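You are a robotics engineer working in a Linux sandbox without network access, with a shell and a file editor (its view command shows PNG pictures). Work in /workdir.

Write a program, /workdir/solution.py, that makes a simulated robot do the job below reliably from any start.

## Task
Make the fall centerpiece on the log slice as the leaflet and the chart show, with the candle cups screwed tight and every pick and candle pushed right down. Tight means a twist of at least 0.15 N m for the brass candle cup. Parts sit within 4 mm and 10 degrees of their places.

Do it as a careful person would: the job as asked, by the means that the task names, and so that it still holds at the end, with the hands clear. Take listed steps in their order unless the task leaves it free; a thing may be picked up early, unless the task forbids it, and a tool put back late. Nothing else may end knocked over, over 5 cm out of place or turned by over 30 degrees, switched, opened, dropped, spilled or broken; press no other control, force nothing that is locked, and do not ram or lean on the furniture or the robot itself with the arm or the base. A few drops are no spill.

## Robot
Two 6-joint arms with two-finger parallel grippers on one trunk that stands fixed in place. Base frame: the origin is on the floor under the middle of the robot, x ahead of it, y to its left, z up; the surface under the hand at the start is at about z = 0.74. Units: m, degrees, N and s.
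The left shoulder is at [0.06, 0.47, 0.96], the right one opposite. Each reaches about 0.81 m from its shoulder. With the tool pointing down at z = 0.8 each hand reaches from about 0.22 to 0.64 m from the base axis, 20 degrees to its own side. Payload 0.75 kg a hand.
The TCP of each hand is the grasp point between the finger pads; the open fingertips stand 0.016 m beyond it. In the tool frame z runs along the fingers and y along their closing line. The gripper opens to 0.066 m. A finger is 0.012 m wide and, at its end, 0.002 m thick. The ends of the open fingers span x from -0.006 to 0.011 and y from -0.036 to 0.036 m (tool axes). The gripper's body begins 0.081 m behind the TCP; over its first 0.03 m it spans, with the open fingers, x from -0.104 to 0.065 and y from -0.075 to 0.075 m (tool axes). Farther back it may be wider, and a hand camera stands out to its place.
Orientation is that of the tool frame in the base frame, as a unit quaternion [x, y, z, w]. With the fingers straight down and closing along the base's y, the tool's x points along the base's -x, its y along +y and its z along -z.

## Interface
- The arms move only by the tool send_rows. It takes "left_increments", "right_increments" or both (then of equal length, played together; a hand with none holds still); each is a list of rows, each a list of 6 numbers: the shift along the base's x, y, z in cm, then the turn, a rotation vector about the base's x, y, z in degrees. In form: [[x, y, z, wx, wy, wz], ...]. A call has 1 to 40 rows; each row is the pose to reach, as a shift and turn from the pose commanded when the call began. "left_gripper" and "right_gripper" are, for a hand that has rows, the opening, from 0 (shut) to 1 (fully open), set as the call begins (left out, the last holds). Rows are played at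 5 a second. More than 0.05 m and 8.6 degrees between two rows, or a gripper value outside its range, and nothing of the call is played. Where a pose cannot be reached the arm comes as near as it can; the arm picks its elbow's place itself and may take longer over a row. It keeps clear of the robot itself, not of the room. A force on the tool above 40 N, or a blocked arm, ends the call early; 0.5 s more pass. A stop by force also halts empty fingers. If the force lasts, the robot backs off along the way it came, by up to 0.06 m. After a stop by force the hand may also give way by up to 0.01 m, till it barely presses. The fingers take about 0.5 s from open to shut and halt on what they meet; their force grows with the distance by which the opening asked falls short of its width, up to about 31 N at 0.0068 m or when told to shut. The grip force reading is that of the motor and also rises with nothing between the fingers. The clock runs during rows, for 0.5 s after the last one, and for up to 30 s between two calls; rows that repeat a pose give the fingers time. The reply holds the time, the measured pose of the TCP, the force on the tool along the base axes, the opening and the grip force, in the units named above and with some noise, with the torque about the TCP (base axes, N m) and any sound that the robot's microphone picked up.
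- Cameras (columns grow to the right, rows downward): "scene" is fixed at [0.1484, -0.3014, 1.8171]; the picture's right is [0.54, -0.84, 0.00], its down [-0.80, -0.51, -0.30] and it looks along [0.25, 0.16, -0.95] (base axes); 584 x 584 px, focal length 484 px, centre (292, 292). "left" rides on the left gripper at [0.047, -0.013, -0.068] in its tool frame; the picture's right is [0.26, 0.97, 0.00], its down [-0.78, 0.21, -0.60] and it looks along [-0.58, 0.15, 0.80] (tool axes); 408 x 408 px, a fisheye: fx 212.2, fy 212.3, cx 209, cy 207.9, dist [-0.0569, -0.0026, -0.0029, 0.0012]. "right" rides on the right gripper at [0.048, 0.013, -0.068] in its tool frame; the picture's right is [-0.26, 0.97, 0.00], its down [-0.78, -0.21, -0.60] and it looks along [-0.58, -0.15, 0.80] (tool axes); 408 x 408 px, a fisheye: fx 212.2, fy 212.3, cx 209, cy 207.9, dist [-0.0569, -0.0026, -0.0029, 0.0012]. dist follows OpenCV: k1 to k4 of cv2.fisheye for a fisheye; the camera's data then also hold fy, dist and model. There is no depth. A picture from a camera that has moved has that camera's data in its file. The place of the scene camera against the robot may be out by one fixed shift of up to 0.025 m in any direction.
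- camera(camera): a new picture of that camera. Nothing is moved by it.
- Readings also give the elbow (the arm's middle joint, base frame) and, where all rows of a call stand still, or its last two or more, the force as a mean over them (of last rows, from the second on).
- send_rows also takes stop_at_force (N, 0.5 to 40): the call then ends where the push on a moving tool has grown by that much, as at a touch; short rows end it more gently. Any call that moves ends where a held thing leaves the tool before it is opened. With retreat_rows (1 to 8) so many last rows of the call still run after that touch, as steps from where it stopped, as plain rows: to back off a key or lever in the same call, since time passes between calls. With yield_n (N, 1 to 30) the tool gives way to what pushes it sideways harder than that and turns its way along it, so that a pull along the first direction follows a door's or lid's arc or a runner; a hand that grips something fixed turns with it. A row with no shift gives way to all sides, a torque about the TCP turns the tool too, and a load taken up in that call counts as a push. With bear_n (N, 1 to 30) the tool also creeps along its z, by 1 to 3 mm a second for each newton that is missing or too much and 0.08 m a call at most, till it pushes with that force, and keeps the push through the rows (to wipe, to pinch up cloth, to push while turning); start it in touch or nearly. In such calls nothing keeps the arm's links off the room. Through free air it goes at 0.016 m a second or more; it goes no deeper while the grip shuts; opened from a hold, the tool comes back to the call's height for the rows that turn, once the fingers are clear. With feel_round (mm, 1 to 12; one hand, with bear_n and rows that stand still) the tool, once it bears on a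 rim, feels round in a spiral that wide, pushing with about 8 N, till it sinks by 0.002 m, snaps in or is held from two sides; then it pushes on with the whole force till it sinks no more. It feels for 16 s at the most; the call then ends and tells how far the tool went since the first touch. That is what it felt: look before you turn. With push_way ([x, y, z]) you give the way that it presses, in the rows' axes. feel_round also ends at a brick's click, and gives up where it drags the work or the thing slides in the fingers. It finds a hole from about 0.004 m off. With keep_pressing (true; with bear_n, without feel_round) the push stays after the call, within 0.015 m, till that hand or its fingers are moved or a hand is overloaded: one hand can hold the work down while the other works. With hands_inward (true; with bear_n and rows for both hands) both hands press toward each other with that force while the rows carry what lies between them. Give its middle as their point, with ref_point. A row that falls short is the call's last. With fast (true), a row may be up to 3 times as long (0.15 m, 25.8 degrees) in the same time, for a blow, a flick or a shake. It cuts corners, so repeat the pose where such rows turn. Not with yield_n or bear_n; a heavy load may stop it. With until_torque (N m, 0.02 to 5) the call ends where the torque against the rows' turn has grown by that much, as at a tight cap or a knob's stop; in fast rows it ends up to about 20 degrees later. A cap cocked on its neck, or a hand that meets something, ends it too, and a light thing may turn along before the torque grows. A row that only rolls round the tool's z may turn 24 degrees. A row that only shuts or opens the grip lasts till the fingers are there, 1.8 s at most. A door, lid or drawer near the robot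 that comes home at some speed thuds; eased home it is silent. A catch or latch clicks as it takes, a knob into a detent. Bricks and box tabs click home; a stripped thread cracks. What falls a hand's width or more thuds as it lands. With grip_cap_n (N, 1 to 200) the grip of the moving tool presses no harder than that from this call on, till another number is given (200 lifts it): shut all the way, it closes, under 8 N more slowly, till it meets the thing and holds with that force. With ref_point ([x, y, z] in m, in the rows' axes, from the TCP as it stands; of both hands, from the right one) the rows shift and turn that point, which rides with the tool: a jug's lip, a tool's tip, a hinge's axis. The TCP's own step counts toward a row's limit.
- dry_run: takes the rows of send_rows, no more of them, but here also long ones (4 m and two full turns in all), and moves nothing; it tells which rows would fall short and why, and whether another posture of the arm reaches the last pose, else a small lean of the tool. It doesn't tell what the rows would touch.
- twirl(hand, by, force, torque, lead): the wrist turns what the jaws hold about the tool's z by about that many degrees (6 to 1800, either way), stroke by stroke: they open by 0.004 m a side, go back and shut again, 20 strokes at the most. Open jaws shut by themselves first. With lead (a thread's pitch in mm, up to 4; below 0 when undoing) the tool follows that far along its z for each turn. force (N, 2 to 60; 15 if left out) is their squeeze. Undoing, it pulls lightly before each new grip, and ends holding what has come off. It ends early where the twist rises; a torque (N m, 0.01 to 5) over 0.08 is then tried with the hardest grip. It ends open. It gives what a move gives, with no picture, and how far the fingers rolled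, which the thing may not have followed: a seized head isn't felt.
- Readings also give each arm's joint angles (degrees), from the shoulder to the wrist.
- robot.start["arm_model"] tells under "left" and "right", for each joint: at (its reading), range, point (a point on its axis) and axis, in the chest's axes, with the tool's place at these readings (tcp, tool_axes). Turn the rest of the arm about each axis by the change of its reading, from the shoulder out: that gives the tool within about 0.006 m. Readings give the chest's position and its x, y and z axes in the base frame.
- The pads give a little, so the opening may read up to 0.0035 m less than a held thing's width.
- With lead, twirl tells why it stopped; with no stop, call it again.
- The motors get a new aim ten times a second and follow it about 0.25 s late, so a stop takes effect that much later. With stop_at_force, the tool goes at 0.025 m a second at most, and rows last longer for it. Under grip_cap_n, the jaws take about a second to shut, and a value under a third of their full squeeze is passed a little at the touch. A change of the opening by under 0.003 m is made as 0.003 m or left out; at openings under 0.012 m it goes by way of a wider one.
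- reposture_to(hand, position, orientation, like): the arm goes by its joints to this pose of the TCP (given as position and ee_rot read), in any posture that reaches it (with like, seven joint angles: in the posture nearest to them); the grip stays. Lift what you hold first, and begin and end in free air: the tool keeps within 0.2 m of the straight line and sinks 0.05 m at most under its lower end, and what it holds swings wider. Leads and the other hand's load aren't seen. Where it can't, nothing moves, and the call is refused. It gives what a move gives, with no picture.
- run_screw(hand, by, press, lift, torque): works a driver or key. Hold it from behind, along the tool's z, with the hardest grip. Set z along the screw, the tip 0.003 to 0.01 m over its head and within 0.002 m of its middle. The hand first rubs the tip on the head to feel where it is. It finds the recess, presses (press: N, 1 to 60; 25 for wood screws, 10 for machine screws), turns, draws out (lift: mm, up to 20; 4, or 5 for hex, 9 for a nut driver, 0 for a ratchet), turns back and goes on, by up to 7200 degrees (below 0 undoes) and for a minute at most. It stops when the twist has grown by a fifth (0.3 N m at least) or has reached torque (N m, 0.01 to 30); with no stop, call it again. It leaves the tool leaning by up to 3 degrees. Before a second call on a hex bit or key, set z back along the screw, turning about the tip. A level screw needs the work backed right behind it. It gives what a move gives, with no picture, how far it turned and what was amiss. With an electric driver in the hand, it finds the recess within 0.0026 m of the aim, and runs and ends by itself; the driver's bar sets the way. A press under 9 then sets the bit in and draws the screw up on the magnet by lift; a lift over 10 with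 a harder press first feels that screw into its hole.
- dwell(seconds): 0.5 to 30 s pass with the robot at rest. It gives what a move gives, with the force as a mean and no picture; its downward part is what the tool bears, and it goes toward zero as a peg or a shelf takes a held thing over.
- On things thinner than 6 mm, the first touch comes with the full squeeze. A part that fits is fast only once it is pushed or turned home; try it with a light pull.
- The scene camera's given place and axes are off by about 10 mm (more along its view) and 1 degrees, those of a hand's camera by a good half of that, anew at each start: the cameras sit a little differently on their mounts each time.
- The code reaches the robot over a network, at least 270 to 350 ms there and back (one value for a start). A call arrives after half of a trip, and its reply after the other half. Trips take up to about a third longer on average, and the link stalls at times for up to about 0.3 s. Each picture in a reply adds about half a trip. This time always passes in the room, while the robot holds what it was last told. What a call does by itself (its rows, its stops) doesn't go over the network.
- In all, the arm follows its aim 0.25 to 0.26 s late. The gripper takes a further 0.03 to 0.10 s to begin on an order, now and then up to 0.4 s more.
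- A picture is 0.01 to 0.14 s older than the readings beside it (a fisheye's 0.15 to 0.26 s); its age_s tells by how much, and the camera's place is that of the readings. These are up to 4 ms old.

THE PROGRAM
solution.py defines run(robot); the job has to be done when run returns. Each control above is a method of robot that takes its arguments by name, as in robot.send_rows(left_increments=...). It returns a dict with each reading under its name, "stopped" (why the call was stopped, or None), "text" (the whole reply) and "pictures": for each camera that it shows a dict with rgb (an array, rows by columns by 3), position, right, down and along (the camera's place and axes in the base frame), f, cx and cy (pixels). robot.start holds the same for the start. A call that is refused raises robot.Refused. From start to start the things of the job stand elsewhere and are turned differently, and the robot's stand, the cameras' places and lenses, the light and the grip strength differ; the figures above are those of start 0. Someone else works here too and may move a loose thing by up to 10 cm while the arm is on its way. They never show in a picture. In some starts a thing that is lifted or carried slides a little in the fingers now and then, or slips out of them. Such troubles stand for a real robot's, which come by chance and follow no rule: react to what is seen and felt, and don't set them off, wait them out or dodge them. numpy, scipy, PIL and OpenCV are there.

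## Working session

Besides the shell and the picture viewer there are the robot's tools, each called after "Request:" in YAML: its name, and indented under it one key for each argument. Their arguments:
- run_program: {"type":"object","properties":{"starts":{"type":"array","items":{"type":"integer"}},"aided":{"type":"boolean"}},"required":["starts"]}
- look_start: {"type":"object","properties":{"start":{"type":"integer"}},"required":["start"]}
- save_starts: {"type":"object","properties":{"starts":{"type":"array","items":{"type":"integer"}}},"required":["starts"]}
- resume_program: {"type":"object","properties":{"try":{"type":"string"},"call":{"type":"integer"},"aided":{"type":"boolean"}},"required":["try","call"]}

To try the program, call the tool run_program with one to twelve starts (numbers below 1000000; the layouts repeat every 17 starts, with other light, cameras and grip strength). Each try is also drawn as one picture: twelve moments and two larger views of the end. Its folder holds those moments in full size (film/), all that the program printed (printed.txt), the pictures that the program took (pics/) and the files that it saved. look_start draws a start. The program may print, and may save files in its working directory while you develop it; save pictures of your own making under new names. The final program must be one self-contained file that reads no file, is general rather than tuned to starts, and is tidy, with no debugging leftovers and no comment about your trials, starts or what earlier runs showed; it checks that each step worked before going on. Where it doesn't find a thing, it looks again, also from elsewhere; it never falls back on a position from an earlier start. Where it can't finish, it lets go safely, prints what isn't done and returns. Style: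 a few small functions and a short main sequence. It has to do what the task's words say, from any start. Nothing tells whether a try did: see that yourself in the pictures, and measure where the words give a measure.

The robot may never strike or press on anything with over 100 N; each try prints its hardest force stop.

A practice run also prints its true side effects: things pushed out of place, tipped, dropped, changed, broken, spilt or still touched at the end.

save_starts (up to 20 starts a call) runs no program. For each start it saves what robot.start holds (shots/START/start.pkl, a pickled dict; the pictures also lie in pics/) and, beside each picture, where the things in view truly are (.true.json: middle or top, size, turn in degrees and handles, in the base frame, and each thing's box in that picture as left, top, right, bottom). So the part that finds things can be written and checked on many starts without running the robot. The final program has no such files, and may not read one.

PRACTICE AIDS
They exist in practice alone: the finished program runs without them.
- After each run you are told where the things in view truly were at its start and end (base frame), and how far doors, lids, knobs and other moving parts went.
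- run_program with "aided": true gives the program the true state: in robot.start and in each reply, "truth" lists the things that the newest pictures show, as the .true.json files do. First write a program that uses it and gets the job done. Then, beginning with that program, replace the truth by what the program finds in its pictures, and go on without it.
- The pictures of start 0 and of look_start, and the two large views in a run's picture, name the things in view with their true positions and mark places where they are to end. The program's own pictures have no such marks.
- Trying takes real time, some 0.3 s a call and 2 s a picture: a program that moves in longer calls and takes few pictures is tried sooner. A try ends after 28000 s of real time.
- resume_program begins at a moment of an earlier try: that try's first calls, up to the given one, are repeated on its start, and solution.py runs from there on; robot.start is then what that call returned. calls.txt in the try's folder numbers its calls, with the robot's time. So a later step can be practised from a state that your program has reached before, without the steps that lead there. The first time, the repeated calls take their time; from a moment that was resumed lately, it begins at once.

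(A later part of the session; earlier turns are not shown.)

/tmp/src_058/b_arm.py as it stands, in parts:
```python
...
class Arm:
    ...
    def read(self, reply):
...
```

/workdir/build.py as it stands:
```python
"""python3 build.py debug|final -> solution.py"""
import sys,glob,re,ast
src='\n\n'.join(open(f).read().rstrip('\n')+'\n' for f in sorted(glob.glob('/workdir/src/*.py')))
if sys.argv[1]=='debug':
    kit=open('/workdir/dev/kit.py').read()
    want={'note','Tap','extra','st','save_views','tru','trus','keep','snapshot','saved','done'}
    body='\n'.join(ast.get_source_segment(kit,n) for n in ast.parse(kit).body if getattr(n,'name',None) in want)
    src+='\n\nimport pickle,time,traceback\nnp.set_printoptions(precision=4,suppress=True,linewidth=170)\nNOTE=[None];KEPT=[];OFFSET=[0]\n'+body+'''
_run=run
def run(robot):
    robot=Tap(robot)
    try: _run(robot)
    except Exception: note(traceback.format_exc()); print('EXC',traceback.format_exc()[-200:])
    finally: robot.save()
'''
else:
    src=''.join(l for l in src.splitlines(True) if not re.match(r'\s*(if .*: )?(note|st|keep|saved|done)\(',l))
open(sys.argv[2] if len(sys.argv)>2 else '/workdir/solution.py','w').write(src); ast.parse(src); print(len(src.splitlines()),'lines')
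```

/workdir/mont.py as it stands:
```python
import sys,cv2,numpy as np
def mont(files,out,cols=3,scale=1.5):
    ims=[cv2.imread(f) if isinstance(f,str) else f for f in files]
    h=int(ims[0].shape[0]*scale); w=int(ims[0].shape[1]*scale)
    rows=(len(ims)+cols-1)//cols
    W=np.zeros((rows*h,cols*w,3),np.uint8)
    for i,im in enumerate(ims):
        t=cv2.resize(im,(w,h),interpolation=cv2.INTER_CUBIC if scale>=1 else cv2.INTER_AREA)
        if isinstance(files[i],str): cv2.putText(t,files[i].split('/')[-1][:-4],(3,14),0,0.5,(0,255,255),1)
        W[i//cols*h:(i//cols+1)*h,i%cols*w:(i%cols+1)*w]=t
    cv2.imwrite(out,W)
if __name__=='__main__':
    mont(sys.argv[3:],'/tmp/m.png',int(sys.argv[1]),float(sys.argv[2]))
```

View /tmp/m.png

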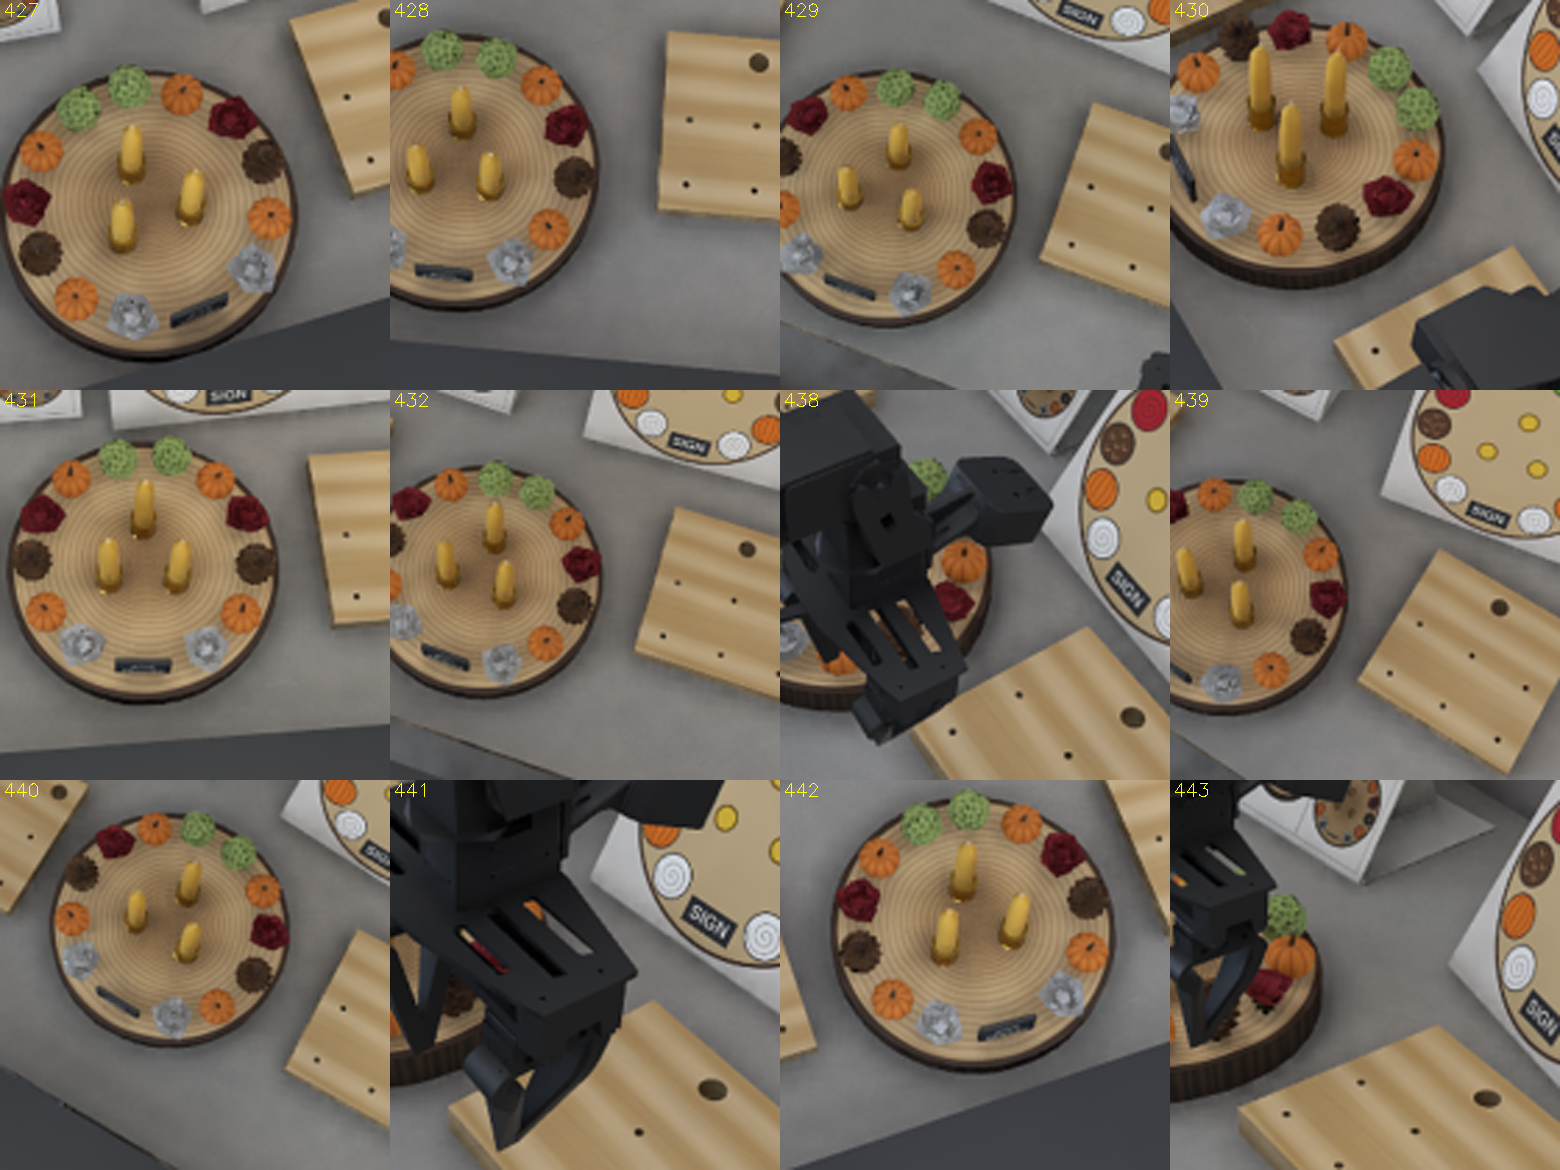

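```bash
cd /workdir && f=""; for s in 438 441 443; do f="$f $(ls runs/058_start$s/pics/*.png | sort -V | tail -2)"; done; echo $f; python3 mont.py 6 0.64 $f; python3 - <<'EOF'
import cv2,numpy as np
a=cv2.imread('/tmp/m.png')
b=np.hstack([cv2.imread('/workdir/runs/058_start%d/film.png'%s)[600:1000,700:1220] for s in (438,441,443)])
w=max(a.shape[1],b.shape[1]); pad=lambda x:np.pad(x,((0,0),(0,w-x.shape[1]),(0,0)))
cv2.imwrite('/tmp/m.png',np.vstack([pad(a),pad(b)]))
EOF
```

```text
runs/058_start438/pics/2321_left.png runs/058_start438/pics/2406_left.png runs/058_start441/pics/2437_left.png runs/058_start441/pics/2481_left.png runs/058_start443/pics/2065_left.png runs/058_start443/pics/2101_left.png
```

View /tmp/m.png

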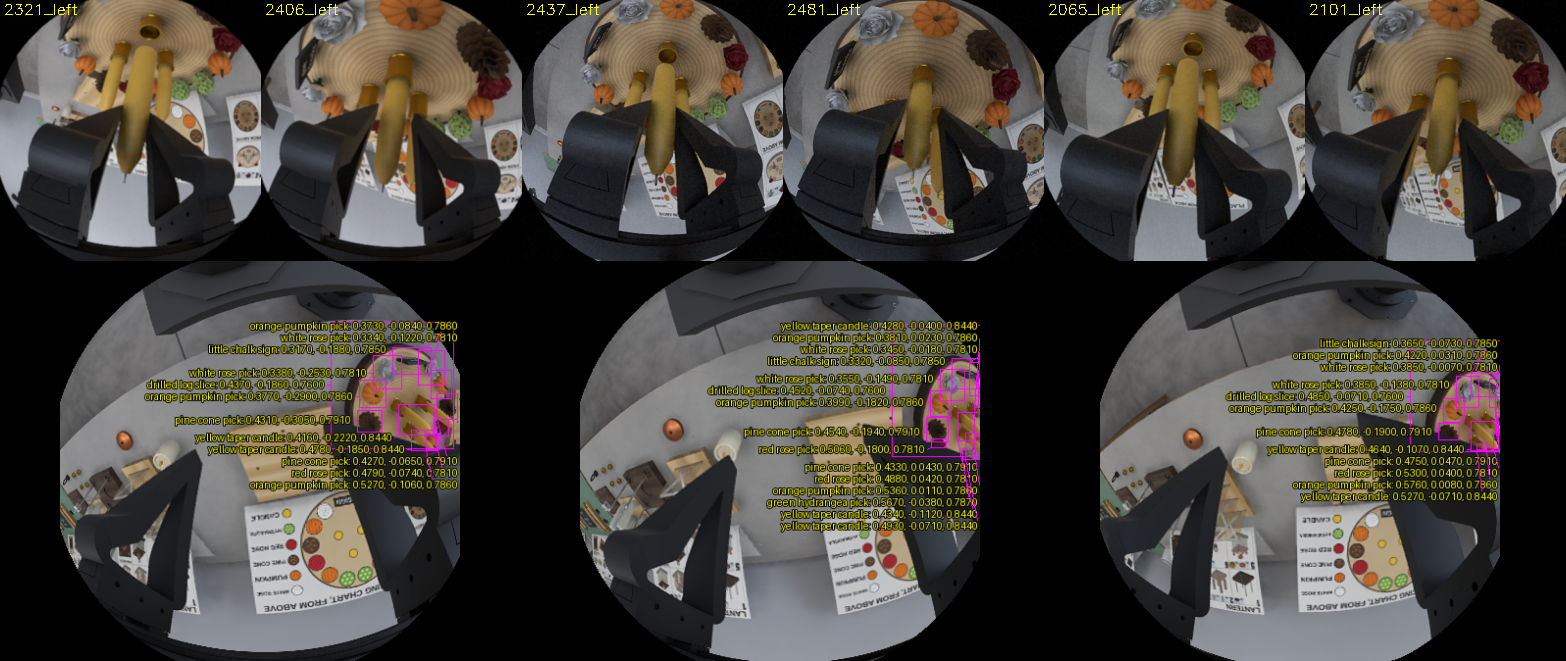

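```bash
cd /workdir && head -5 runs/058_start439/calls.txt | cut -c1-200; sed -n 1000,1006p runs/058_start439/calls.txt | cut -c1-200; for s in 438 439 442 431; do echo $s; ls runs/058_start$s/pics | grep png | sort -V | sed 's/_left.png/L/;s/_right.png/R/' | tr '\n' ' ' | python3 -c "
import sys
t=sys.stdin.read().split(); t=[x for x in t if x[-1] in 'LR']; n=[int(x[:-1]) for x in t]
i=0
while i<len(n):
    j=i
    while j+1<len(n) and n[j+1]-n[j]<=4: j+=1
    if j-i>15: print('  burst',t[i],t[j],'before',t[max(0,i-3):i])
    i=j+1
"; done
```

```text
1 4.2 s send_rows
2 7.8 s send_rows
3 8.2 s camera
4 11.8 s send_rows
5 12.2 s camera
1000 2178.6 s send_rows
1001 2178.9 s camera
1002 2183.7 s send_rows
1003 2184.0 s camera
1004 2188.8 s send_rows
1005 2189.1 s camera
1006 2193.9 s send_rows
438
  burst 000L 062R before []
  burst 068L 191L before ['057R', '059R', '062R']
  burst 1217R 1284L before ['1201R', '1205R', '1211L']
  burst 1291R 1358L before ['1279L', '1281L', '1284L']
  burst 1428R 1495L before ['1404R', '1406R', '1408R']
  burst 1597L 1672R before ['1556R', '1558R', '1562L']
439
  burst 000L 061R before []
  burst 067L 117L before ['056R', '058R', '061R']
  burst 122R 191L before ['113L', '115L', '117L']
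  burst 1540R 1608R before ['1467L', '1531L', '1535L']
442
  burst 000L 063R before []
  burst 069L 119L before ['058R', '060R', '063R']
  burst 124R 193L before ['115L', '117L', '119L']
  burst 1666L 1741L before ['1625R', '1627R', '1631L']
431
  burst 000L 061R before []
  burst 067L 117L before ['056R', '058R', '061R']
  burst 123R 191L before ['113L', '115L', '117L']
  burst 722R 790L before ['524R', '688R', '708L']
```

```bash
cd /workdir && p() { ls runs/058_start$1/pics/*.png | sort -V | grep -A$3 "/$2_"; }; python3 mont.py 6 0.64 $(p 438 1562 2) $(p 439 1467 2) $(p 442 1631 2) $(p 431 708 0) $(p 438 1211 0) $(p 438 1291 0)
```

```text
(no output)
```

View /tmp/m.png

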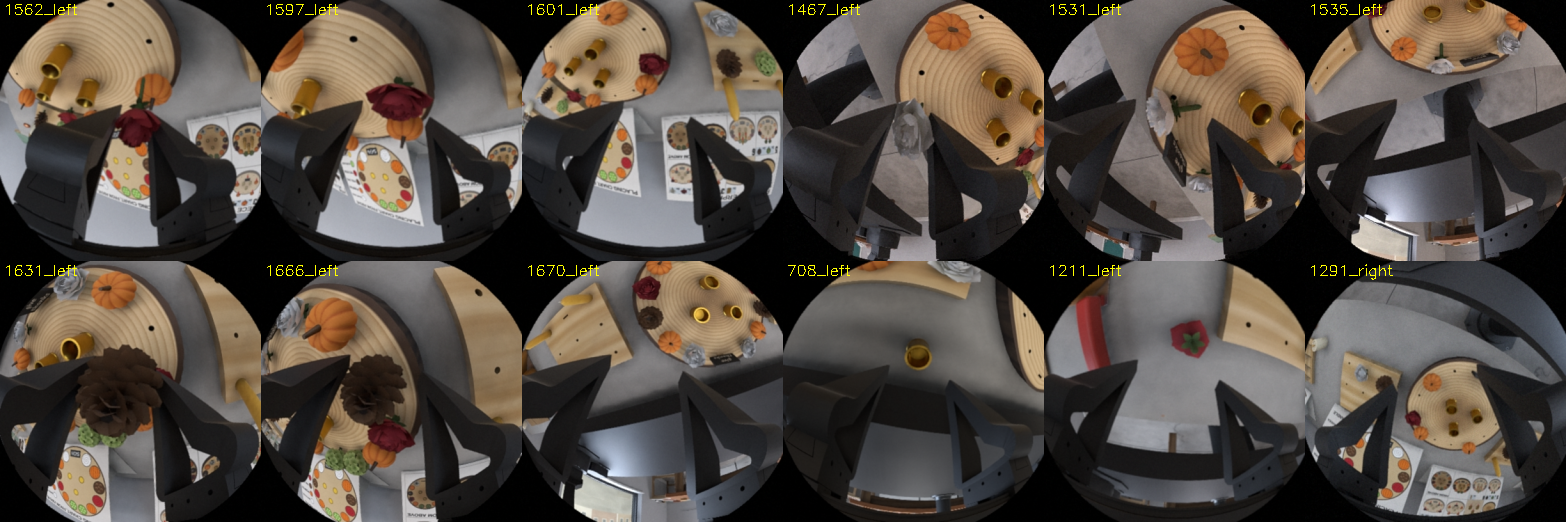

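```bash
cd /workdir && cmp solution.py /tmp/final_058.py && mkdir -p keep && cp /tmp/final_058.py keep/final_058.py && python3 build.py debug
```

```text
1916 lines
```

Request:
run_program:
  starts: [420,422,423,433,434,435,436,437,450,452,455,456]
  aided: false

```text
start 420: the program ran to its end; ended at 4476 s after 2003 calls; force stops 0; side effects: none; picture: runs/059_start420/film.png
truly, at the start (base frame, m): drilled log slice middle [0.486, -0.033, 0.76], turned -96.0 degrees; green hydrangea pick middle [0.55, -0.248, 0.783], turned -90.0 degrees; orange pumpkin pick middle [0.55, -0.32, 0.782], turned -43.0 degrees; red rose pick middle [0.586, -0.451, 0.753], turned -117.0 degrees; pine cone pick middle [0.477, -0.246, 0.787], turned 51.0 degrees; orange pumpkin pick middle [0.478, -0.392, 0.782], turned 98.0 degrees; white rose pick middle [0.48, -0.321, 0.777], turned 145.0 degrees; white rose pick middle [0.48, 0.198, 0.777], turned -168.0 degrees; orange pumpkin pick middle [0.554, 0.401, 0.774], turned -114.0 degrees; pine cone pick middle [0.55, 0.197, 0.787], turned -74.0 degrees; red rose pick middle [0.458, 0.398, 0.754], turned 156.0 degrees; orange pumpkin pick middle [0.478, 0.27, 0.782], turned 20.0 degrees; green hydrangea pick middle [0.55, 0.27, 0.783], turned 67.0 degrees; little chalk sign middle [0.621, 0.27, 0.782], turned -90.0 degrees; yellow taper candle middle [0.622, -0.32, 0.807], turned -90.0 degrees; yellow taper candle middle [0.622, 0.198, 0.807], turned -90.0 degrees
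truly, at the end (base frame, m): drilled log slice middle [0.483, -0.033, 0.76], turned -97.0 degrees; green hydrangea pick middle [0.595, -0.073, 0.787], turned -35.0 degrees; orange pumpkin pick middle [0.566, -0.121, 0.786], turned -80.0 degrees; red rose pick middle [0.519, -0.15, 0.781], turned 121.0 degrees; pine cone pick middle [0.461, -0.151, 0.791], turned -46.0 degrees; orange pumpkin pick middle [0.41, -0.129, 0.786], turned 1.0 degrees; white rose pick middle [0.376, -0.085, 0.781], turned 166.0 degrees; white rose pick middle [0.392, 0.042, 0.781], turned -179.0 degrees; orange pumpkin pick middle [0.434, 0.076, 0.786], turned 149.0 degrees; pine cone pick middle [0.487, 0.087, 0.791], turned -139.0 degrees; red rose pick middle [0.542, 0.073, 0.781], turned -131.0 degrees; orange pumpkin pick middle [0.583, 0.033, 0.786], turned 33.0 degrees; green hydrangea pick middle [0.603, -0.019, 0.787], turned -158.0 degrees; little chalk sign middle [0.364, -0.019, 0.785], turned -97.0 degrees; yellow taper candle middle [0.458, -0.066, 0.844], turned -96.0 degrees; yellow taper candle middle [0.525, -0.038, 0.844], turned -76.0 degrees
The centerpiece is done.

start 422: the program ran to its end; ended at 5848 s after 2630 calls; force stops 0; side effects: none; picture: runs/059_start422/film.png
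truly, at the start (base frame, m): drilled log slice middle [0.461, -0.077, 0.76], turned -89.0 degrees; green hydrangea pick middle [0.55, -0.298, 0.783], turned -90.0 degrees; orange pumpkin pick middle [0.55, -0.37, 0.782], turned -43.0 degrees; red rose pick middle [0.613, -0.575, 0.753], turned -119.0 degrees; pine cone pick middle [0.477, -0.296, 0.787], turned 51.0 degrees; orange pumpkin pick middle [0.475, -0.493, 0.774], turned -123.0 degrees; white rose pick middle [0.48, -0.371, 0.777], turned 145.0 degrees; white rose pick middle [0.444, 0.152, 0.769], turned -89.0 degrees; orange pumpkin pick middle [0.549, 0.368, 0.774], turned 15.0 degrees; pine cone pick middle [0.55, 0.147, 0.787], turned -74.0 degrees; red rose pick middle [0.363, 0.342, 0.753], turned 53.0 degrees; orange pumpkin pick middle [0.425, 0.22, 0.774], turned 28.0 degrees; green hydrangea pick middle [0.55, 0.22, 0.783], turned 67.0 degrees; little chalk sign middle [0.621, 0.22, 0.782], turned -90.0 degrees; yellow taper candle middle [0.622, -0.37, 0.807], turned -90.0 degrees; yellow taper candle middle [0.622, 0.148, 0.807], turned -90.0 degrees
truly, at the end (base frame, m): drilled log slice middle [0.456, -0.079, 0.76], turned -89.0 degrees; green hydrangea pick middle [0.573, -0.103, 0.787], turned -178.0 degrees; orange pumpkin pick middle [0.548, -0.155, 0.786], turned -132.0 degrees; red rose pick middle [0.506, -0.189, 0.781], turned 130.0 degrees; pine cone pick middle [0.45, -0.198, 0.791], turned -18.0 degrees; orange pumpkin pick middle [0.395, -0.183, 0.786], turned 148.0 degrees; white rose pick middle [0.355, -0.146, 0.781], turned 58.0 degrees; white rose pick middle [0.355, -0.017, 0.781], turned -174.0 degrees; orange pumpkin pick middle [0.392, 0.023, 0.786], turned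 -53.0 degrees; pine cone pick middle [0.445, 0.04, 0.791], turned 86.0 degrees; red rose pick middle [0.499, 0.032, 0.781], turned -11.0 degrees; orange pumpkin pick middle [0.547, 0.0, 0.786], turned -101.0 degrees; green hydrangea pick middle [0.571, -0.048, 0.787], turned -174.0 degrees; little chalk sign middle [0.337, -0.081, 0.785], turned -90.0 degrees; yellow taper candle middle [0.436, -0.115, 0.844], turned -179.0 degrees; yellow taper candle middle [0.498, -0.078, 0.844], turned -127.0 degrees
Looking again, as the pine cone does not go into its place.
The centerpiece is done.

start 423: the program ran to its end; ended at 4925 s after 2213 calls; force stops 0; side effects: none; picture: runs/059_start423/film.png
truly, at the start (base frame, m): drilled log slice middle [0.436, -0.062, 0.76], turned -91.0 degrees; green hydrangea pick middle [0.45, -0.298, 0.783], turned -90.0 degrees; orange pumpkin pick middle [0.45, -0.37, 0.782], turned -43.0 degrees; red rose pick middle [0.443, -0.547, 0.753], turned -51.0 degrees; pine cone pick middle [0.347, -0.286, 0.779], turned -109.0 degrees; orange pumpkin pick middle [0.237, -0.497, 0.774], turned -150.0 degrees; white rose pick middle [0.38, -0.371, 0.777], turned 145.0 degrees; white rose pick middle [0.38, 0.148, 0.777], turned -168.0 degrees; orange pumpkin pick middle [0.438, 0.424, 0.762], turned 63.0 degrees; pine cone pick middle [0.45, 0.147, 0.787], turned -74.0 degrees; red rose pick middle [0.334, 0.336, 0.753], turned -5.0 degrees; orange pumpkin pick middle [0.378, 0.22, 0.782], turned 20.0 degrees; green hydrangea pick middle [0.45, 0.22, 0.783], turned 67.0 degrees; little chalk sign middle [0.521, 0.22, 0.782], turned -90.0 degrees; yellow taper candle middle [0.522, -0.37, 0.807], turned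 -90.0 degrees; yellow taper candle middle [0.522, 0.148, 0.807], turned -90.0 degrees
truly, at the end (base frame, m): drilled log slice middle [0.435, -0.064, 0.76], turned -92.0 degrees; green hydrangea pick middle [0.551, -0.096, 0.787], turned -112.0 degrees; orange pumpkin pick middle [0.524, -0.145, 0.786], turned -135.0 degrees; red rose pick middle [0.479, -0.175, 0.781], turned -141.0 degrees; pine cone pick middle [0.424, -0.184, 0.791], turned 159.0 degrees; orange pumpkin pick middle [0.371, -0.165, 0.786], turned 120.0 degrees; white rose pick middle [0.331, -0.127, 0.781], turned 53.0 degrees; white rose pick middle [0.335, 0.001, 0.781], turned 103.0 degrees; orange pumpkin pick middle [0.376, 0.042, 0.786], turned 104.0 degrees; pine cone pick middle [0.43, 0.055, 0.791], turned -142.0 degrees; red rose pick middle [0.485, 0.047, 0.781], turned -136.0 degrees; orange pumpkin pick middle [0.529, 0.01, 0.786], turned -72.0 degrees; green hydrangea pick middle [0.552, -0.039, 0.787], turned 111.0 degrees; little chalk sign middle [0.315, -0.061, 0.785], turned -92.0 degrees; yellow taper candle middle [0.413, -0.1, 0.844], turned 179.0 degrees; yellow taper candle middle [0.477, -0.066, 0.844], turned 169.0 degrees
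Looking again, as the arm was stopped on its way.
Looking again, as a candle cup has to be stood up.
Looking again, as a candle cup has to be stood up.
The centerpiece is done.

start 433: the program ran to its end; ended at 4849 s after 2096 calls; force stops 0; side effects: none; picture: runs/059_start433/film.png
truly, at the start (base frame, m): drilled log slice middle [0.454, -0.096, 0.76], turned -90.0 degrees; green hydrangea pick middle [0.5, -0.298, 0.783], turned -90.0 degrees; orange pumpkin pick middle [0.5, -0.37, 0.782], turned -43.0 degrees; red rose pick middle [0.555, -0.528, 0.753], turned -9.0 degrees; pine cone pick middle [0.427, -0.296, 0.787], turned 51.0 degrees; orange pumpkin pick middle [0.364, -0.331, 0.764], turned 135.0 degrees; white rose pick middle [0.43, -0.371, 0.777], turned 145.0 degrees; white rose pick middle [0.43, 0.148, 0.777], turned -168.0 degrees; orange pumpkin pick middle [0.611, 0.356, 0.774], turned -40.0 degrees; pine cone pick middle [0.5, 0.147, 0.787], turned -74.0 degrees; red rose pick middle [0.406, 0.355, 0.752], turned 106.0 degrees; orange pumpkin pick middle [0.428, 0.22, 0.782], turned 20.0 degrees; green hydrangea pick middle [0.5, 0.22, 0.783], turned 67.0 degrees; little chalk sign middle [0.571, 0.22, 0.782], turned -90.0 degrees; yellow taper candle middle [0.572, -0.37, 0.807], turned -90.0 degrees; yellow taper candle middle [0.572, 0.148, 0.807], turned -90.0 degrees
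truly, at the end (base frame, m): drilled log slice middle [0.452, -0.098, 0.76], turned -90.0 degrees; green hydrangea pick middle [0.569, -0.128, 0.787], turned -70.0 degrees; orange pumpkin pick middle [0.39, -0.201, 0.786], turned -133.0 degrees; red rose pick middle [0.497, -0.207, 0.781], turned -70.0 degrees; pine cone pick middle [0.443, -0.217, 0.791], turned 61.0 degrees; orange pumpkin pick middle [0.542, -0.176, 0.786], turned -59.0 degrees; white rose pick middle [0.352, -0.163, 0.781], turned 124.0 degrees; white rose pick middle [0.353, -0.033, 0.781], turned -157.0 degrees; orange pumpkin pick middle [0.391, 0.006, 0.786], turned 1.0 degrees; pine cone pick middle [0.443, 0.02, 0.791], turned 55.0 degrees; red rose pick middle [0.501, 0.011, 0.781], turned 150.0 degrees; orange pumpkin pick middle [0.544, -0.02, 0.786], turned -90.0 degrees; green hydrangea pick middle [0.57, -0.07, 0.787], turned -31.0 degrees; little chalk sign middle [0.333, -0.098, 0.785], turned -90.0 degrees; yellow taper candle middle [0.431, -0.134, 0.844], turned 180.0 degrees; yellow taper candle middle [0.494, -0.098, 0.844], turned -169.0 degrees
The centerpiece is done.

start 434: the program ran to its end; ended at 4762 s after 2203 calls; force stops 0; side effects: none; picture: runs/059_start434/film.png
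truly, at the start (base frame, m): drilled log slice middle [0.491, -0.022, 0.76], turned -94.0 degrees; green hydrangea pick middle [0.55, -0.248, 0.783], turned -90.0 degrees; orange pumpkin pick middle [0.55, -0.32, 0.782], turned -43.0 degrees; red rose pick middle [0.607, -0.454, 0.753], turned -93.0 degrees; pine cone pick middle [0.477, -0.246, 0.787], turned 51.0 degrees; orange pumpkin pick middle [0.439, -0.405, 0.774], turned -39.0 degrees; white rose pick middle [0.48, -0.321, 0.777], turned 145.0 degrees; white rose pick middle [0.48, 0.198, 0.777], turned -168.0 degrees; orange pumpkin pick middle [0.606, 0.424, 0.774], turned 160.0 degrees; pine cone pick middle [0.55, 0.197, 0.787], turned -74.0 degrees; red rose pick middle [0.4, 0.378, 0.753], turned 57.0 degrees; orange pumpkin pick middle [0.478, 0.27, 0.782], turned 20.0 degrees; green hydrangea pick middle [0.55, 0.27, 0.783], turned 67.0 degrees; little chalk sign middle [0.621, 0.27, 0.782], turned -90.0 degrees; yellow taper candle middle [0.622, -0.32, 0.807], turned -90.0 degrees; yellow taper candle middle [0.622, 0.198, 0.807], turned -90.0 degrees
truly, at the end (base frame, m): drilled log slice middle [0.469, -0.039, 0.76], turned -99.0 degrees; green hydrangea pick middle [0.579, -0.083, 0.787], turned -38.0 degrees; orange pumpkin pick middle [0.548, -0.131, 0.786], turned 18.0 degrees; red rose pick middle [0.499, -0.157, 0.781], turned 151.0 degrees; pine cone pick middle [0.443, -0.155, 0.791], turned -48.0 degrees; orange pumpkin pick middle [0.393, -0.13, 0.786], turned -139.0 degrees; white rose pick middle [0.361, -0.086, 0.781], turned 144.0 degrees; white rose pick middle [0.38, 0.038, 0.781], turned 94.0 degrees; orange pumpkin pick middle [0.424, 0.072, 0.786], turned 62.0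 degrees; pine cone pick middle [0.48, 0.08, 0.791], turned 54.0 degrees; red rose pick middle [0.53, 0.062, 0.781], turned 6.0 degrees; orange pumpkin pick middle [0.573, 0.023, 0.786], turned -78.0 degrees; green hydrangea pick middle [0.587, -0.028, 0.787], turned -130.0 degrees; little chalk sign middle [0.351, -0.021, 0.785], turned -99.0 degrees; yellow taper candle middle [0.444, -0.072, 0.844], turned -153.0 degrees; yellow taper candle middle [0.511, -0.045, 0.844], turned -129.0 degrees
The centerpiece is done.

start 435: the program ran to its end; ended at 4999 s after 2251 calls; force stops 0; side effects: none; picture: runs/059_start435/film.png
truly, at the start (base frame, m): drilled log slice middle [0.484, -0.074, 0.76], turned -89.0 degrees; green hydrangea pick middle [0.55, -0.298, 0.783], turned -90.0 degrees; orange pumpkin pick middle [0.55, -0.37, 0.782], turned -43.0 degrees; red rose pick middle [0.622, -0.535, 0.753], turned 64.0 degrees; pine cone pick middle [0.43, -0.235, 0.769], turned 124.0 degrees; orange pumpkin pick middle [0.463, -0.475, 0.774], turned -105.0 degrees; white rose pick middle [0.479, -0.371, 0.777], turned 145.0 degrees; white rose pick middle [0.48, 0.148, 0.777], turned -168.0 degrees; orange pumpkin pick middle [0.559, 0.326, 0.774], turned -152.0 degrees; pine cone pick middle [0.551, 0.147, 0.787], turned -74.0 degrees; red rose pick middle [0.476, 0.293, 0.777], turned -27.0 degrees; orange pumpkin pick middle [0.478, 0.22, 0.782], turned 20.0 degrees; green hydrangea pick middle [0.55, 0.22, 0.783], turned 67.0 degrees; little chalk sign middle [0.621, 0.22, 0.782], turned -90.0 degrees; yellow taper candle middle [0.622, -0.37, 0.807], turned -90.0 degrees; yellow taper candle middle [0.622, 0.148, 0.807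], turned -90.0 degrees
truly, at the end (base frame, m): drilled log slice middle [0.478, -0.079, 0.76], turned -88.0 degrees; green hydrangea pick middle [0.595, -0.102, 0.787], turned 30.0 degrees; orange pumpkin pick middle [0.572, -0.153, 0.786], turned 48.0 degrees; red rose pick middle [0.527, -0.19, 0.781], turned 34.0 degrees; pine cone pick middle [0.474, -0.199, 0.791], turned 53.0 degrees; orange pumpkin pick middle [0.42, -0.184, 0.786], turned -114.0 degrees; white rose pick middle [0.38, -0.147, 0.781], turned 157.0 degrees; white rose pick middle [0.374, -0.02, 0.781], turned 63.0 degrees; orange pumpkin pick middle [0.413, 0.021, 0.786], turned 118.0 degrees; pine cone pick middle [0.466, 0.042, 0.791], turned -64.0 degrees; red rose pick middle [0.521, 0.032, 0.781], turned 79.0 degrees; orange pumpkin pick middle [0.567, 0.002, 0.786], turned -79.0 degrees; green hydrangea pick middle [0.593, -0.048, 0.787], turned 91.0 degrees; little chalk sign middle [0.358, -0.084, 0.785], turned -88.0 degrees; yellow taper candle middle [0.458, -0.116, 0.844], turned -173.0 degrees; yellow taper candle middle [0.52, -0.078, 0.844], turned -160.0 degrees
Looking again, as the hydrangea did not stay in its place.
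Looking again, as the fingers met something beside the pine cone.
The centerpiece is done.

start 436: the program ran to its end; ended at 4529 s after 2012 calls; force stops 0; side effects: none; picture: runs/059_start436/film.png
truly, at the start (base frame, m): drilled log slice middle [0.382, -0.08, 0.76], turned -89.0 degrees; green hydrangea pick middle [0.45, -0.298, 0.783], turned -90.0 degrees; orange pumpkin pick middle [0.45, -0.37, 0.782], turned -43.0 degrees; red rose pick middle [0.445, -0.522, 0.753], turned 68.0 degrees; pine cone pick middle [0.377, -0.296, 0.787], turned 51.0 degrees; orange pumpkin pick middle [0.324, -0.459, 0.757], turned 16.0 degrees; white rose pick middle [0.38, -0.371, 0.777], turned 145.0 degrees; white rose pick middle [0.38, 0.148, 0.777], turned -168.0 degrees; orange pumpkin pick middle [0.467, 0.346, 0.774], turned -37.0 degrees; pine cone pick middle [0.45, 0.147, 0.787], turned -74.0 degrees; red rose pick middle [0.284, 0.369, 0.753], turned -5.0 degrees; orange pumpkin pick middle [0.337, 0.236, 0.774], turned -112.0 degrees; green hydrangea pick middle [0.45, 0.22, 0.783], turned 67.0 degrees; little chalk sign middle [0.521, 0.22, 0.782], turned -90.0 degrees; yellow taper candle middle [0.522, -0.37, 0.807], turned -90.0 degrees; yellow taper candle middle [0.522, 0.148, 0.807], turned -90.0 degrees
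truly, at the end (base frame, m): drilled log slice middle [0.38, -0.084, 0.76], turned -89.0 degrees; green hydrangea pick middle [0.496, -0.11, 0.787], turned -179.0 degrees; orange pumpkin pick middle [0.472, -0.161, 0.786], turned -121.0 degrees; red rose pick middle [0.428, -0.195, 0.781], turned 38.0 degrees; pine cone pick middle [0.374, -0.205, 0.791], turned -39.0 degrees; orange pumpkin pick middle [0.319, -0.188, 0.786], turned -50.0 degrees; white rose pick middle [0.281, -0.149, 0.781], turned 146.0 degrees; white rose pick middle [0.28, -0.021, 0.781], turned -148.0 degrees; orange pumpkin pick middle [0.317, 0.017, 0.786], turned -127.0 degrees; pine cone pick middle [0.37, 0.035, 0.791], turned -113.0 degrees; red rose pick middle [0.424, 0.027, 0.781], turned -2.0 degrees; orange pumpkin pick middle [0.471, -0.006, 0.786], turned 19.0 degrees; green hydrangea pick middle [0.497, -0.056, 0.787], turned -90.0 degrees; little chalk sign middle [0.26, -0.086, 0.785], turned -89.0 degrees; yellow taper candle middle [0.36, -0.121, 0.844], turned -179.0 degrees; yellow taper candle middle [0.422, -0.084, 0.844], turned -89.0 degrees
The centerpiece is done.

start 437: the program ran to its end; ended at 4720 s after 2033 calls; force stops 0; side effects: none; picture: runs/059_start437/film.png
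truly, at the start (base frame, m): drilled log slice middle [0.486, -0.033, 0.76], turned -96.0 degrees; green hydrangea pick middle [0.55, -0.248, 0.783], turned -90.0 degrees; orange pumpkin pick middle [0.55, -0.32, 0.782], turned -43.0 degrees; red rose pick middle [0.586, -0.451, 0.753], turned -117.0 degrees; pine cone pick middle [0.477, -0.246, 0.787], turned 51.0 degrees; orange pumpkin pick middle [0.478, -0.392, 0.782], turned 98.0 degrees; white rose pick middle [0.48, -0.321, 0.777], turned 145.0 degrees; white rose pick middle [0.48, 0.198, 0.777], turned -168.0 degrees; orange pumpkin pick middle [0.554, 0.401, 0.774], turned -114.0 degrees; pine cone pick middle [0.55, 0.197, 0.787], turned -74.0 degrees; red rose pick middle [0.458, 0.398, 0.754], turned 156.0 degrees; orange pumpkin pick middle [0.478, 0.27, 0.782], turned 20.0 degrees; green hydrangea pick middle [0.55, 0.27, 0.783], turned 67.0 degrees; little chalk sign middle [0.621, 0.27, 0.782], turned -90.0 degrees; yellow taper candle middle [0.622, -0.32, 0.807], turned -90.0 degrees; yellow taper candle middle [0.622, 0.198, 0.807], turned -90.0 degrees
truly, at the end (base frame, m): drilled log slice middle [0.485, -0.033, 0.76], turned -96.0 degrees; green hydrangea pick middle [0.597, -0.074, 0.787], turned -36.0 degrees; orange pumpkin pick middle [0.568, -0.12, 0.786], turned -79.0 degrees; red rose pick middle [0.521, -0.149, 0.781], turned 148.0 degrees; pine cone pick middle [0.465, -0.15, 0.791], turned -46.0 degrees; orange pumpkin pick middle [0.414, -0.128, 0.786], turned 3.0 degrees; white rose pick middle [0.379, -0.086, 0.781], turned 147.0 degrees; white rose pick middle [0.392, 0.04, 0.781], turned 151.0 degrees; orange pumpkin pick middle [0.435, 0.077, 0.786], turned 149.0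 degrees; pine cone pick middle [0.488, 0.088, 0.791], turned -110.0 degrees; red rose pick middle [0.544, 0.074, 0.781], turned -133.0 degrees; orange pumpkin pick middle [0.584, 0.034, 0.786], turned 45.0 degrees; green hydrangea pick middle [0.603, -0.016, 0.787], turned 171.0 degrees; little chalk sign middle [0.365, -0.02, 0.786], turned -96.0 degrees; yellow taper candle middle [0.46, -0.067, 0.844], turned -97.0 degrees; yellow taper candle middle [0.527, -0.038, 0.844], turned -68.0 degrees
The centerpiece is done.

start 450: the program ran to its end; ended at 5219 s after 2218 calls; force stops 0; side effects: none; picture: runs/059_start450/film.png
truly, at the start (base frame, m): drilled log slice middle [0.454, -0.096, 0.76], turned -90.0 degrees; green hydrangea pick middle [0.5, -0.298, 0.783], turned -90.0 degrees; orange pumpkin pick middle [0.5, -0.37, 0.782], turned -43.0 degrees; red rose pick middle [0.555, -0.528, 0.753], turned -9.0 degrees; pine cone pick middle [0.427, -0.297, 0.787], turned 51.0 degrees; orange pumpkin pick middle [0.364, -0.331, 0.764], turned 135.0 degrees; white rose pick middle [0.429, -0.371, 0.777], turned 145.0 degrees; white rose pick middle [0.43, 0.148, 0.777], turned -168.0 degrees; orange pumpkin pick middle [0.611, 0.356, 0.774], turned -40.0 degrees; pine cone pick middle [0.501, 0.147, 0.787], turned -74.0 degrees; red rose pick middle [0.406, 0.355, 0.752], turned 106.0 degrees; orange pumpkin pick middle [0.428, 0.22, 0.782], turned 20.0 degrees; green hydrangea pick middle [0.5, 0.22, 0.783], turned 67.0 degrees; little chalk sign middle [0.571, 0.22, 0.782], turned -90.0 degrees; yellow taper candle middle [0.572, -0.37, 0.807], turned -90.0 degrees; yellow taper candle middle [0.572, 0.148, 0.807],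 turned -90.0 degrees
truly, at the end (base frame, m): drilled log slice middle [0.449, -0.1, 0.76], turned -91.0 degrees; green hydrangea pick middle [0.564, -0.129, 0.787], turned -62.0 degrees; orange pumpkin pick middle [0.387, -0.201, 0.786], turned -134.0 degrees; red rose pick middle [0.493, -0.21, 0.781], turned -89.0 degrees; pine cone pick middle [0.436, -0.22, 0.791], turned 96.0 degrees; orange pumpkin pick middle [0.538, -0.178, 0.786], turned -61.0 degrees; white rose pick middle [0.347, -0.164, 0.781], turned 113.0 degrees; white rose pick middle [0.35, -0.034, 0.781], turned 173.0 degrees; orange pumpkin pick middle [0.388, 0.004, 0.786], turned 86.0 degrees; pine cone pick middle [0.443, 0.021, 0.791], turned -127.0 degrees; red rose pick middle [0.495, 0.01, 0.781], turned -35.0 degrees; orange pumpkin pick middle [0.54, -0.024, 0.786], turned -80.0 degrees; green hydrangea pick middle [0.568, -0.075, 0.787], turned 57.0 degrees; little chalk sign middle [0.329, -0.098, 0.785], turned -90.0 degrees; yellow taper candle middle [0.427, -0.136, 0.844], turned 178.0 degrees; yellow taper candle middle [0.491, -0.101, 0.844], turned -161.0 degrees
Looking again, as the pumpkin is not where it was.
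The centerpiece is done.

start 452: the program ran to its end; ended at 4553 s after 1973 calls; force stops 0; side effects: none; picture: runs/059_start452/film.png
truly, at the start (base frame, m): drilled log slice middle [0.484, -0.074, 0.76], turned -89.0 degrees; green hydrangea pick middle [0.55, -0.298, 0.783], turned -90.0 degrees; orange pumpkin pick middle [0.55, -0.37, 0.782], turned -43.0 degrees; red rose pick middle [0.622, -0.535, 0.753], turned 64.0 degrees; pine cone pick middle [0.43, -0.234, 0.769], turned 124.0 degrees; orange pumpkin pick middle [0.463, -0.475, 0.774], turned -105.0 degrees; white rose pick middle [0.48, -0.371, 0.777], turned 145.0 degrees; white rose pick middle [0.48, 0.148, 0.777], turned -168.0 degrees; orange pumpkin pick middle [0.559, 0.326, 0.774], turned -152.0 degrees; pine cone pick middle [0.55, 0.147, 0.787], turned -74.0 degrees; red rose pick middle [0.476, 0.293, 0.777], turned -27.0 degrees; orange pumpkin pick middle [0.478, 0.22, 0.782], turned 20.0 degrees; green hydrangea pick middle [0.55, 0.22, 0.783], turned 67.0 degrees; little chalk sign middle [0.621, 0.22, 0.782], turned -90.0 degrees; yellow taper candle middle [0.622, -0.37, 0.807], turned -90.0 degrees; yellow taper candle middle [0.622, 0.148, 0.807], turned -90.0 degrees
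truly, at the end (base frame, m): drilled log slice middle [0.482, -0.078, 0.76], turned -90.0 degrees; green hydrangea pick middle [0.6, -0.104, 0.787], turned -31.0 degrees; orange pumpkin pick middle [0.574, -0.155, 0.786], turned -93.0 degrees; red rose pick middle [0.526, -0.188, 0.781], turned -29.0 degrees; pine cone pick middle [0.473, -0.199, 0.791], turned 3.0 degrees; orange pumpkin pick middle [0.421, -0.181, 0.786], turned 166.0 degrees; white rose pick middle [0.382, -0.143, 0.781], turned 156.0 degrees; white rose pick middle [0.379, -0.012, 0.781], turned -118.0 degrees; orange pumpkin pick middle [0.419, 0.024, 0.786], turned -11.0 degrees; pine cone pick middle [0.474, 0.041, 0.791], turned -65.0 degrees; red rose pick middle [0.53, 0.034, 0.781], turned 149.0 degrees; orange pumpkin pick middle [0.572, 0.001, 0.786], turned -68.0 degrees; green hydrangea pick middle [0.597, -0.048, 0.787], turned 155.0 degrees; little chalk sign middle [0.362, -0.079, 0.785], turned -90.0 degrees; yellow taper candle middle [0.461, -0.114, 0.844], turned 176.0 degrees; yellow taper candle middle [0.524, -0.078, 0.844], turned -59.0 degrees
Looking again, as the candle cup did not come up with the hand.
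Looking again, as the red rose did not stay in its place.
The centerpiece is done.

start 455: the program ran to its end; ended at 4637 s after 2048 calls; force stops 0; side effects: none; picture: runs/059_start455/film.png
truly, at the start (base frame, m): drilled log slice middle [0.436, -0.186, 0.76], turned -89.0 degrees; green hydrangea pick middle [0.5, -0.398, 0.783], turned -90.0 degrees; orange pumpkin pick middle [0.5, -0.47, 0.782], turned -43.0 degrees; red rose pick middle [0.512, -0.668, 0.753], turned -135.0 degrees; pine cone pick middle [0.427, -0.397, 0.787], turned 51.0 degrees; orange pumpkin pick middle [0.408, -0.578, 0.774], turned -62.0 degrees; white rose pick middle [0.429, -0.471, 0.777], turned 145.0 degrees; white rose pick middle [0.43, 0.048, 0.777], turned -168.0 degrees; orange pumpkin pick middle [0.548, 0.245, 0.774], turned -20.0 degrees; pine cone pick middle [0.5, 0.047, 0.787], turned -74.0 degrees; red rose pick middle [0.36, 0.27, 0.753], turned -154.0 degrees; orange pumpkin pick middle [0.428, 0.12, 0.782], turned 20.0 degrees; green hydrangea pick middle [0.5, 0.12, 0.783], turned 67.0 degrees; little chalk sign middle [0.571, 0.12, 0.782], turned -90.0 degrees; yellow taper candle middle [0.572, -0.47, 0.807], turned -90.0 degrees; yellow taper candle middle [0.572, 0.048, 0.807], turned -90.0 degrees
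truly, at the end (base frame, m): drilled log slice middle [0.433, -0.187, 0.76], turned -87.0 degrees; green hydrangea pick middle [0.552, -0.21, 0.787], turned -176.0 degrees; orange pumpkin pick middle [0.528, -0.261, 0.786], turned -130.0 degrees; red rose pick middle [0.485, -0.297, 0.781], turned 133.0 degrees; pine cone pick middle [0.43, -0.306, 0.791], turned 108.0 degrees; orange pumpkin pick middle [0.376, -0.293, 0.786], turned -149.0 degrees; white rose pick middle [0.336, -0.256, 0.781], turned 159.0 degrees; white rose pick middle [0.326, -0.127, 0.781], turned -37.0 degrees; orange pumpkin pick middle [0.366, -0.088, 0.786], turned -6.0 degrees; pine cone pick middle [0.42, -0.066, 0.791], turned -38.0 degrees; red rose pick middle [0.476, -0.074, 0.781], turned 167.0 degrees; orange pumpkin pick middle [0.52, -0.107, 0.786], turned -67.0 degrees; green hydrangea pick middle [0.55, -0.155, 0.787], turned 61.0 degrees; little chalk sign middle [0.313, -0.193, 0.785], turned -87.0 degrees; yellow taper candle middle [0.413, -0.224, 0.844], turned -177.0 degrees; yellow taper candle middle [0.475, -0.185, 0.844], turned -43.0 degrees
Looking again, as the hydrangea did not stay in its place.
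The centerpiece is done.

start 456: the program ran to its end; ended at 4573 s after 2009 calls; force stops 0; side effects: none; picture: runs/059_start456/film.png
truly, at the start (base frame, m): drilled log slice middle [0.461, -0.077, 0.76], turned -89.0 degrees; green hydrangea pick middle [0.55, -0.298, 0.783], turned -90.0 degrees; orange pumpkin pick middle [0.55, -0.37, 0.782], turned -43.0 degrees; red rose pick middle [0.613, -0.575, 0.753], turned -119.0 degrees; pine cone pick middle [0.477, -0.297, 0.787], turned 51.0 degrees; orange pumpkin pick middle [0.475, -0.493, 0.774], turned -123.0 degrees; white rose pick middle [0.479, -0.371, 0.777], turned 145.0 degrees; white rose pick middle [0.444, 0.152, 0.769], turned -89.0 degrees; orange pumpkin pick middle [0.549, 0.367, 0.774], turned 15.0 degrees; pine cone pick middle [0.551, 0.147, 0.787], turned -74.0 degrees; red rose pick middle [0.363, 0.342, 0.753], turned 53.0 degrees; orange pumpkin pick middle [0.425, 0.22, 0.774], turned 28.0 degrees; green hydrangea pick middle [0.55, 0.22, 0.783], turned 67.0 degrees; little chalk sign middle [0.621, 0.22, 0.782], turned -90.0 degrees; yellow taper candle middle [0.622, -0.37, 0.807], turned -90.0 degrees; yellow taper candle middle [0.622, 0.148, 0.807], turned -90.0 degrees
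truly, at the end (base frame, m): drilled log slice middle [0.461, -0.077, 0.76], turned -89.0 degrees; green hydrangea pick middle [0.579, -0.105, 0.787], turned 63.0 degrees; orange pumpkin pick middle [0.554, -0.152, 0.786], turned -22.0 degrees; red rose pick middle [0.51, -0.187, 0.781], turned 128.0 degrees; pine cone pick middle [0.455, -0.197, 0.791], turned -38.0 degrees; orange pumpkin pick middle [0.401, -0.183, 0.786], turned 149.0 degrees; white rose pick middle [0.362, -0.145, 0.781], turned 144.0 degrees; white rose pick middle [0.357, -0.019, 0.781], turned 50.0 degrees; orange pumpkin pick middle [0.397, 0.024, 0.786], turned -73.0 degrees; pine cone pick middle [0.45, 0.041, 0.791], turned -79.0 degrees; red rose pick middle [0.502, 0.034, 0.781], turned -8.0 degrees; orange pumpkin pick middle [0.549, 0.002, 0.786], turned -72.0 degrees; green hydrangea pick middle [0.578, -0.048, 0.787], turned -120.0 degrees; little chalk sign middle [0.341, -0.08, 0.785], turned -89.0 degrees; yellow taper candle middle [0.441, -0.114, 0.844], turned -179.0 degrees; yellow taper candle middle [0.502, -0.077, 0.844], turned -78.0 degrees
The centerpiece is done.
```

```bash
cd /workdir && cp solution.py keep/debug_059.py && python3 build.py final && cmp solution.py keep/final_058.py && echo "final restored"; grep -n "holes\|^plan\|TROUBLE\|unseen" runs/059_start434/notes.txt | cut -c1-120 | head -48
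```

```text
1828 lines
final restored
3:  holes [ 0  1  2  3  4  6  7  8  9 10 11 12] [ 0.4 -0.6  0.2]
36:plan candle cup right  [ 5. inf]
45:  holes [ 0  1  4  5  6  9 10 11 12] [-0.5 -0.3  0.8]
52:  holes [ 0  6  7 10 11 12] [-0.4  0.4 -1.7]
72:  holes [ 6  8 10 11 12] [-13.1 -12.3 -62.5]
115:  holes [ 0  6  7  9 10 11 12] [ -4.   -2.2 -14.6]
125:  holes [ 0  1  6  9 10 11 12] [-0.3 -0.4 -1.6]
139:plan candle cup right  [ 1. inf]
148:  holes [ 1  2  7 10 11 12] [-1.6 -2.2 -9.2]
155:  holes [1 2 4 5 7 8 9] [ 0.7 -0.1 -0.8]
169:  holes [1 2 4 5 7 8 9] [-1.4 -2.2 -1.8]
182:plan candle cup left  [inf 2.8]
191:  holes [ 0  1  7  9 10 11 12] [-0.1  0.8  0.1]
200:  holes [ 3  4  5  7  8  9 10 11 12] [-0.3 -0.2  0.4]
226:  holes [ 3  4  5  7  8  9 10 11 12] [-0.2  0.4  0.5]
238:plan sign left  [inf 4.7]
247:  holes [ 0  1  9 10 11] [ 0.1  0.3 -0.1]
254:plan pumpkin right  [1.4 inf]
265:  holes [ 4  5 10 11] [ 0.1 -0.6  0.9]
272:plan pumpkin left  [inf 8.1]
283:  holes [ 4  6 10 11 12] [ 0.2  0.4 -1.4]
290:plan pumpkin right  [1.4 inf]
301:  holes [1 2 3 4] [ 0.2  0.  -0. ]
308:plan pumpkin left  [inf  0.]
319:  holes [1 7 8 9] [-0.1  0.2  0.7]
326:plan red rose right  [24.6  inf 40.4 36.6 59. ]
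357:  holes [ 3 10 12] [-0.  -0.3  0.1]
364:plan red rose left  [ inf 15.1 28.5 31.5 28.6]
387:  holes [ 1  3  9 10] [-0.1  0.  -1.6]
394:plan white rose right  [ 0. inf]
405:  holes [1 3] [ 0.4 -0.1  0.4]
412:plan white rose left  [inf  0.]
423:  holes [ 6  7  9 12] [-0.2  0.1  0.4]
430:plan hydrangea right  [ 5. inf]
441:  holes [ 6 12] [-0.4 -0.6  0.8]
448:plan hydrangea left halt [ inf 38.7 38.3 88.9]
459:  holes [3 9] [ 0.2  0.7 -0.7]
464:plan hydrangea right  [29.  40.8 90. ]
487:  holes [ 9 12] [-0.6 -0.7  1.1]
496:plan pine cone right  [ 0. inf]
507:  holes [3 9] [ 0.4  0.3 -1.8]
514:plan pine cone left  [inf 0.2]
525:  holes [9] [-0.   0.6 -0. ]
532:plan candle left  [inf 9.2]
551:plan candle right  [1.4 inf]
567:plan candle left  [inf 2.9]
```

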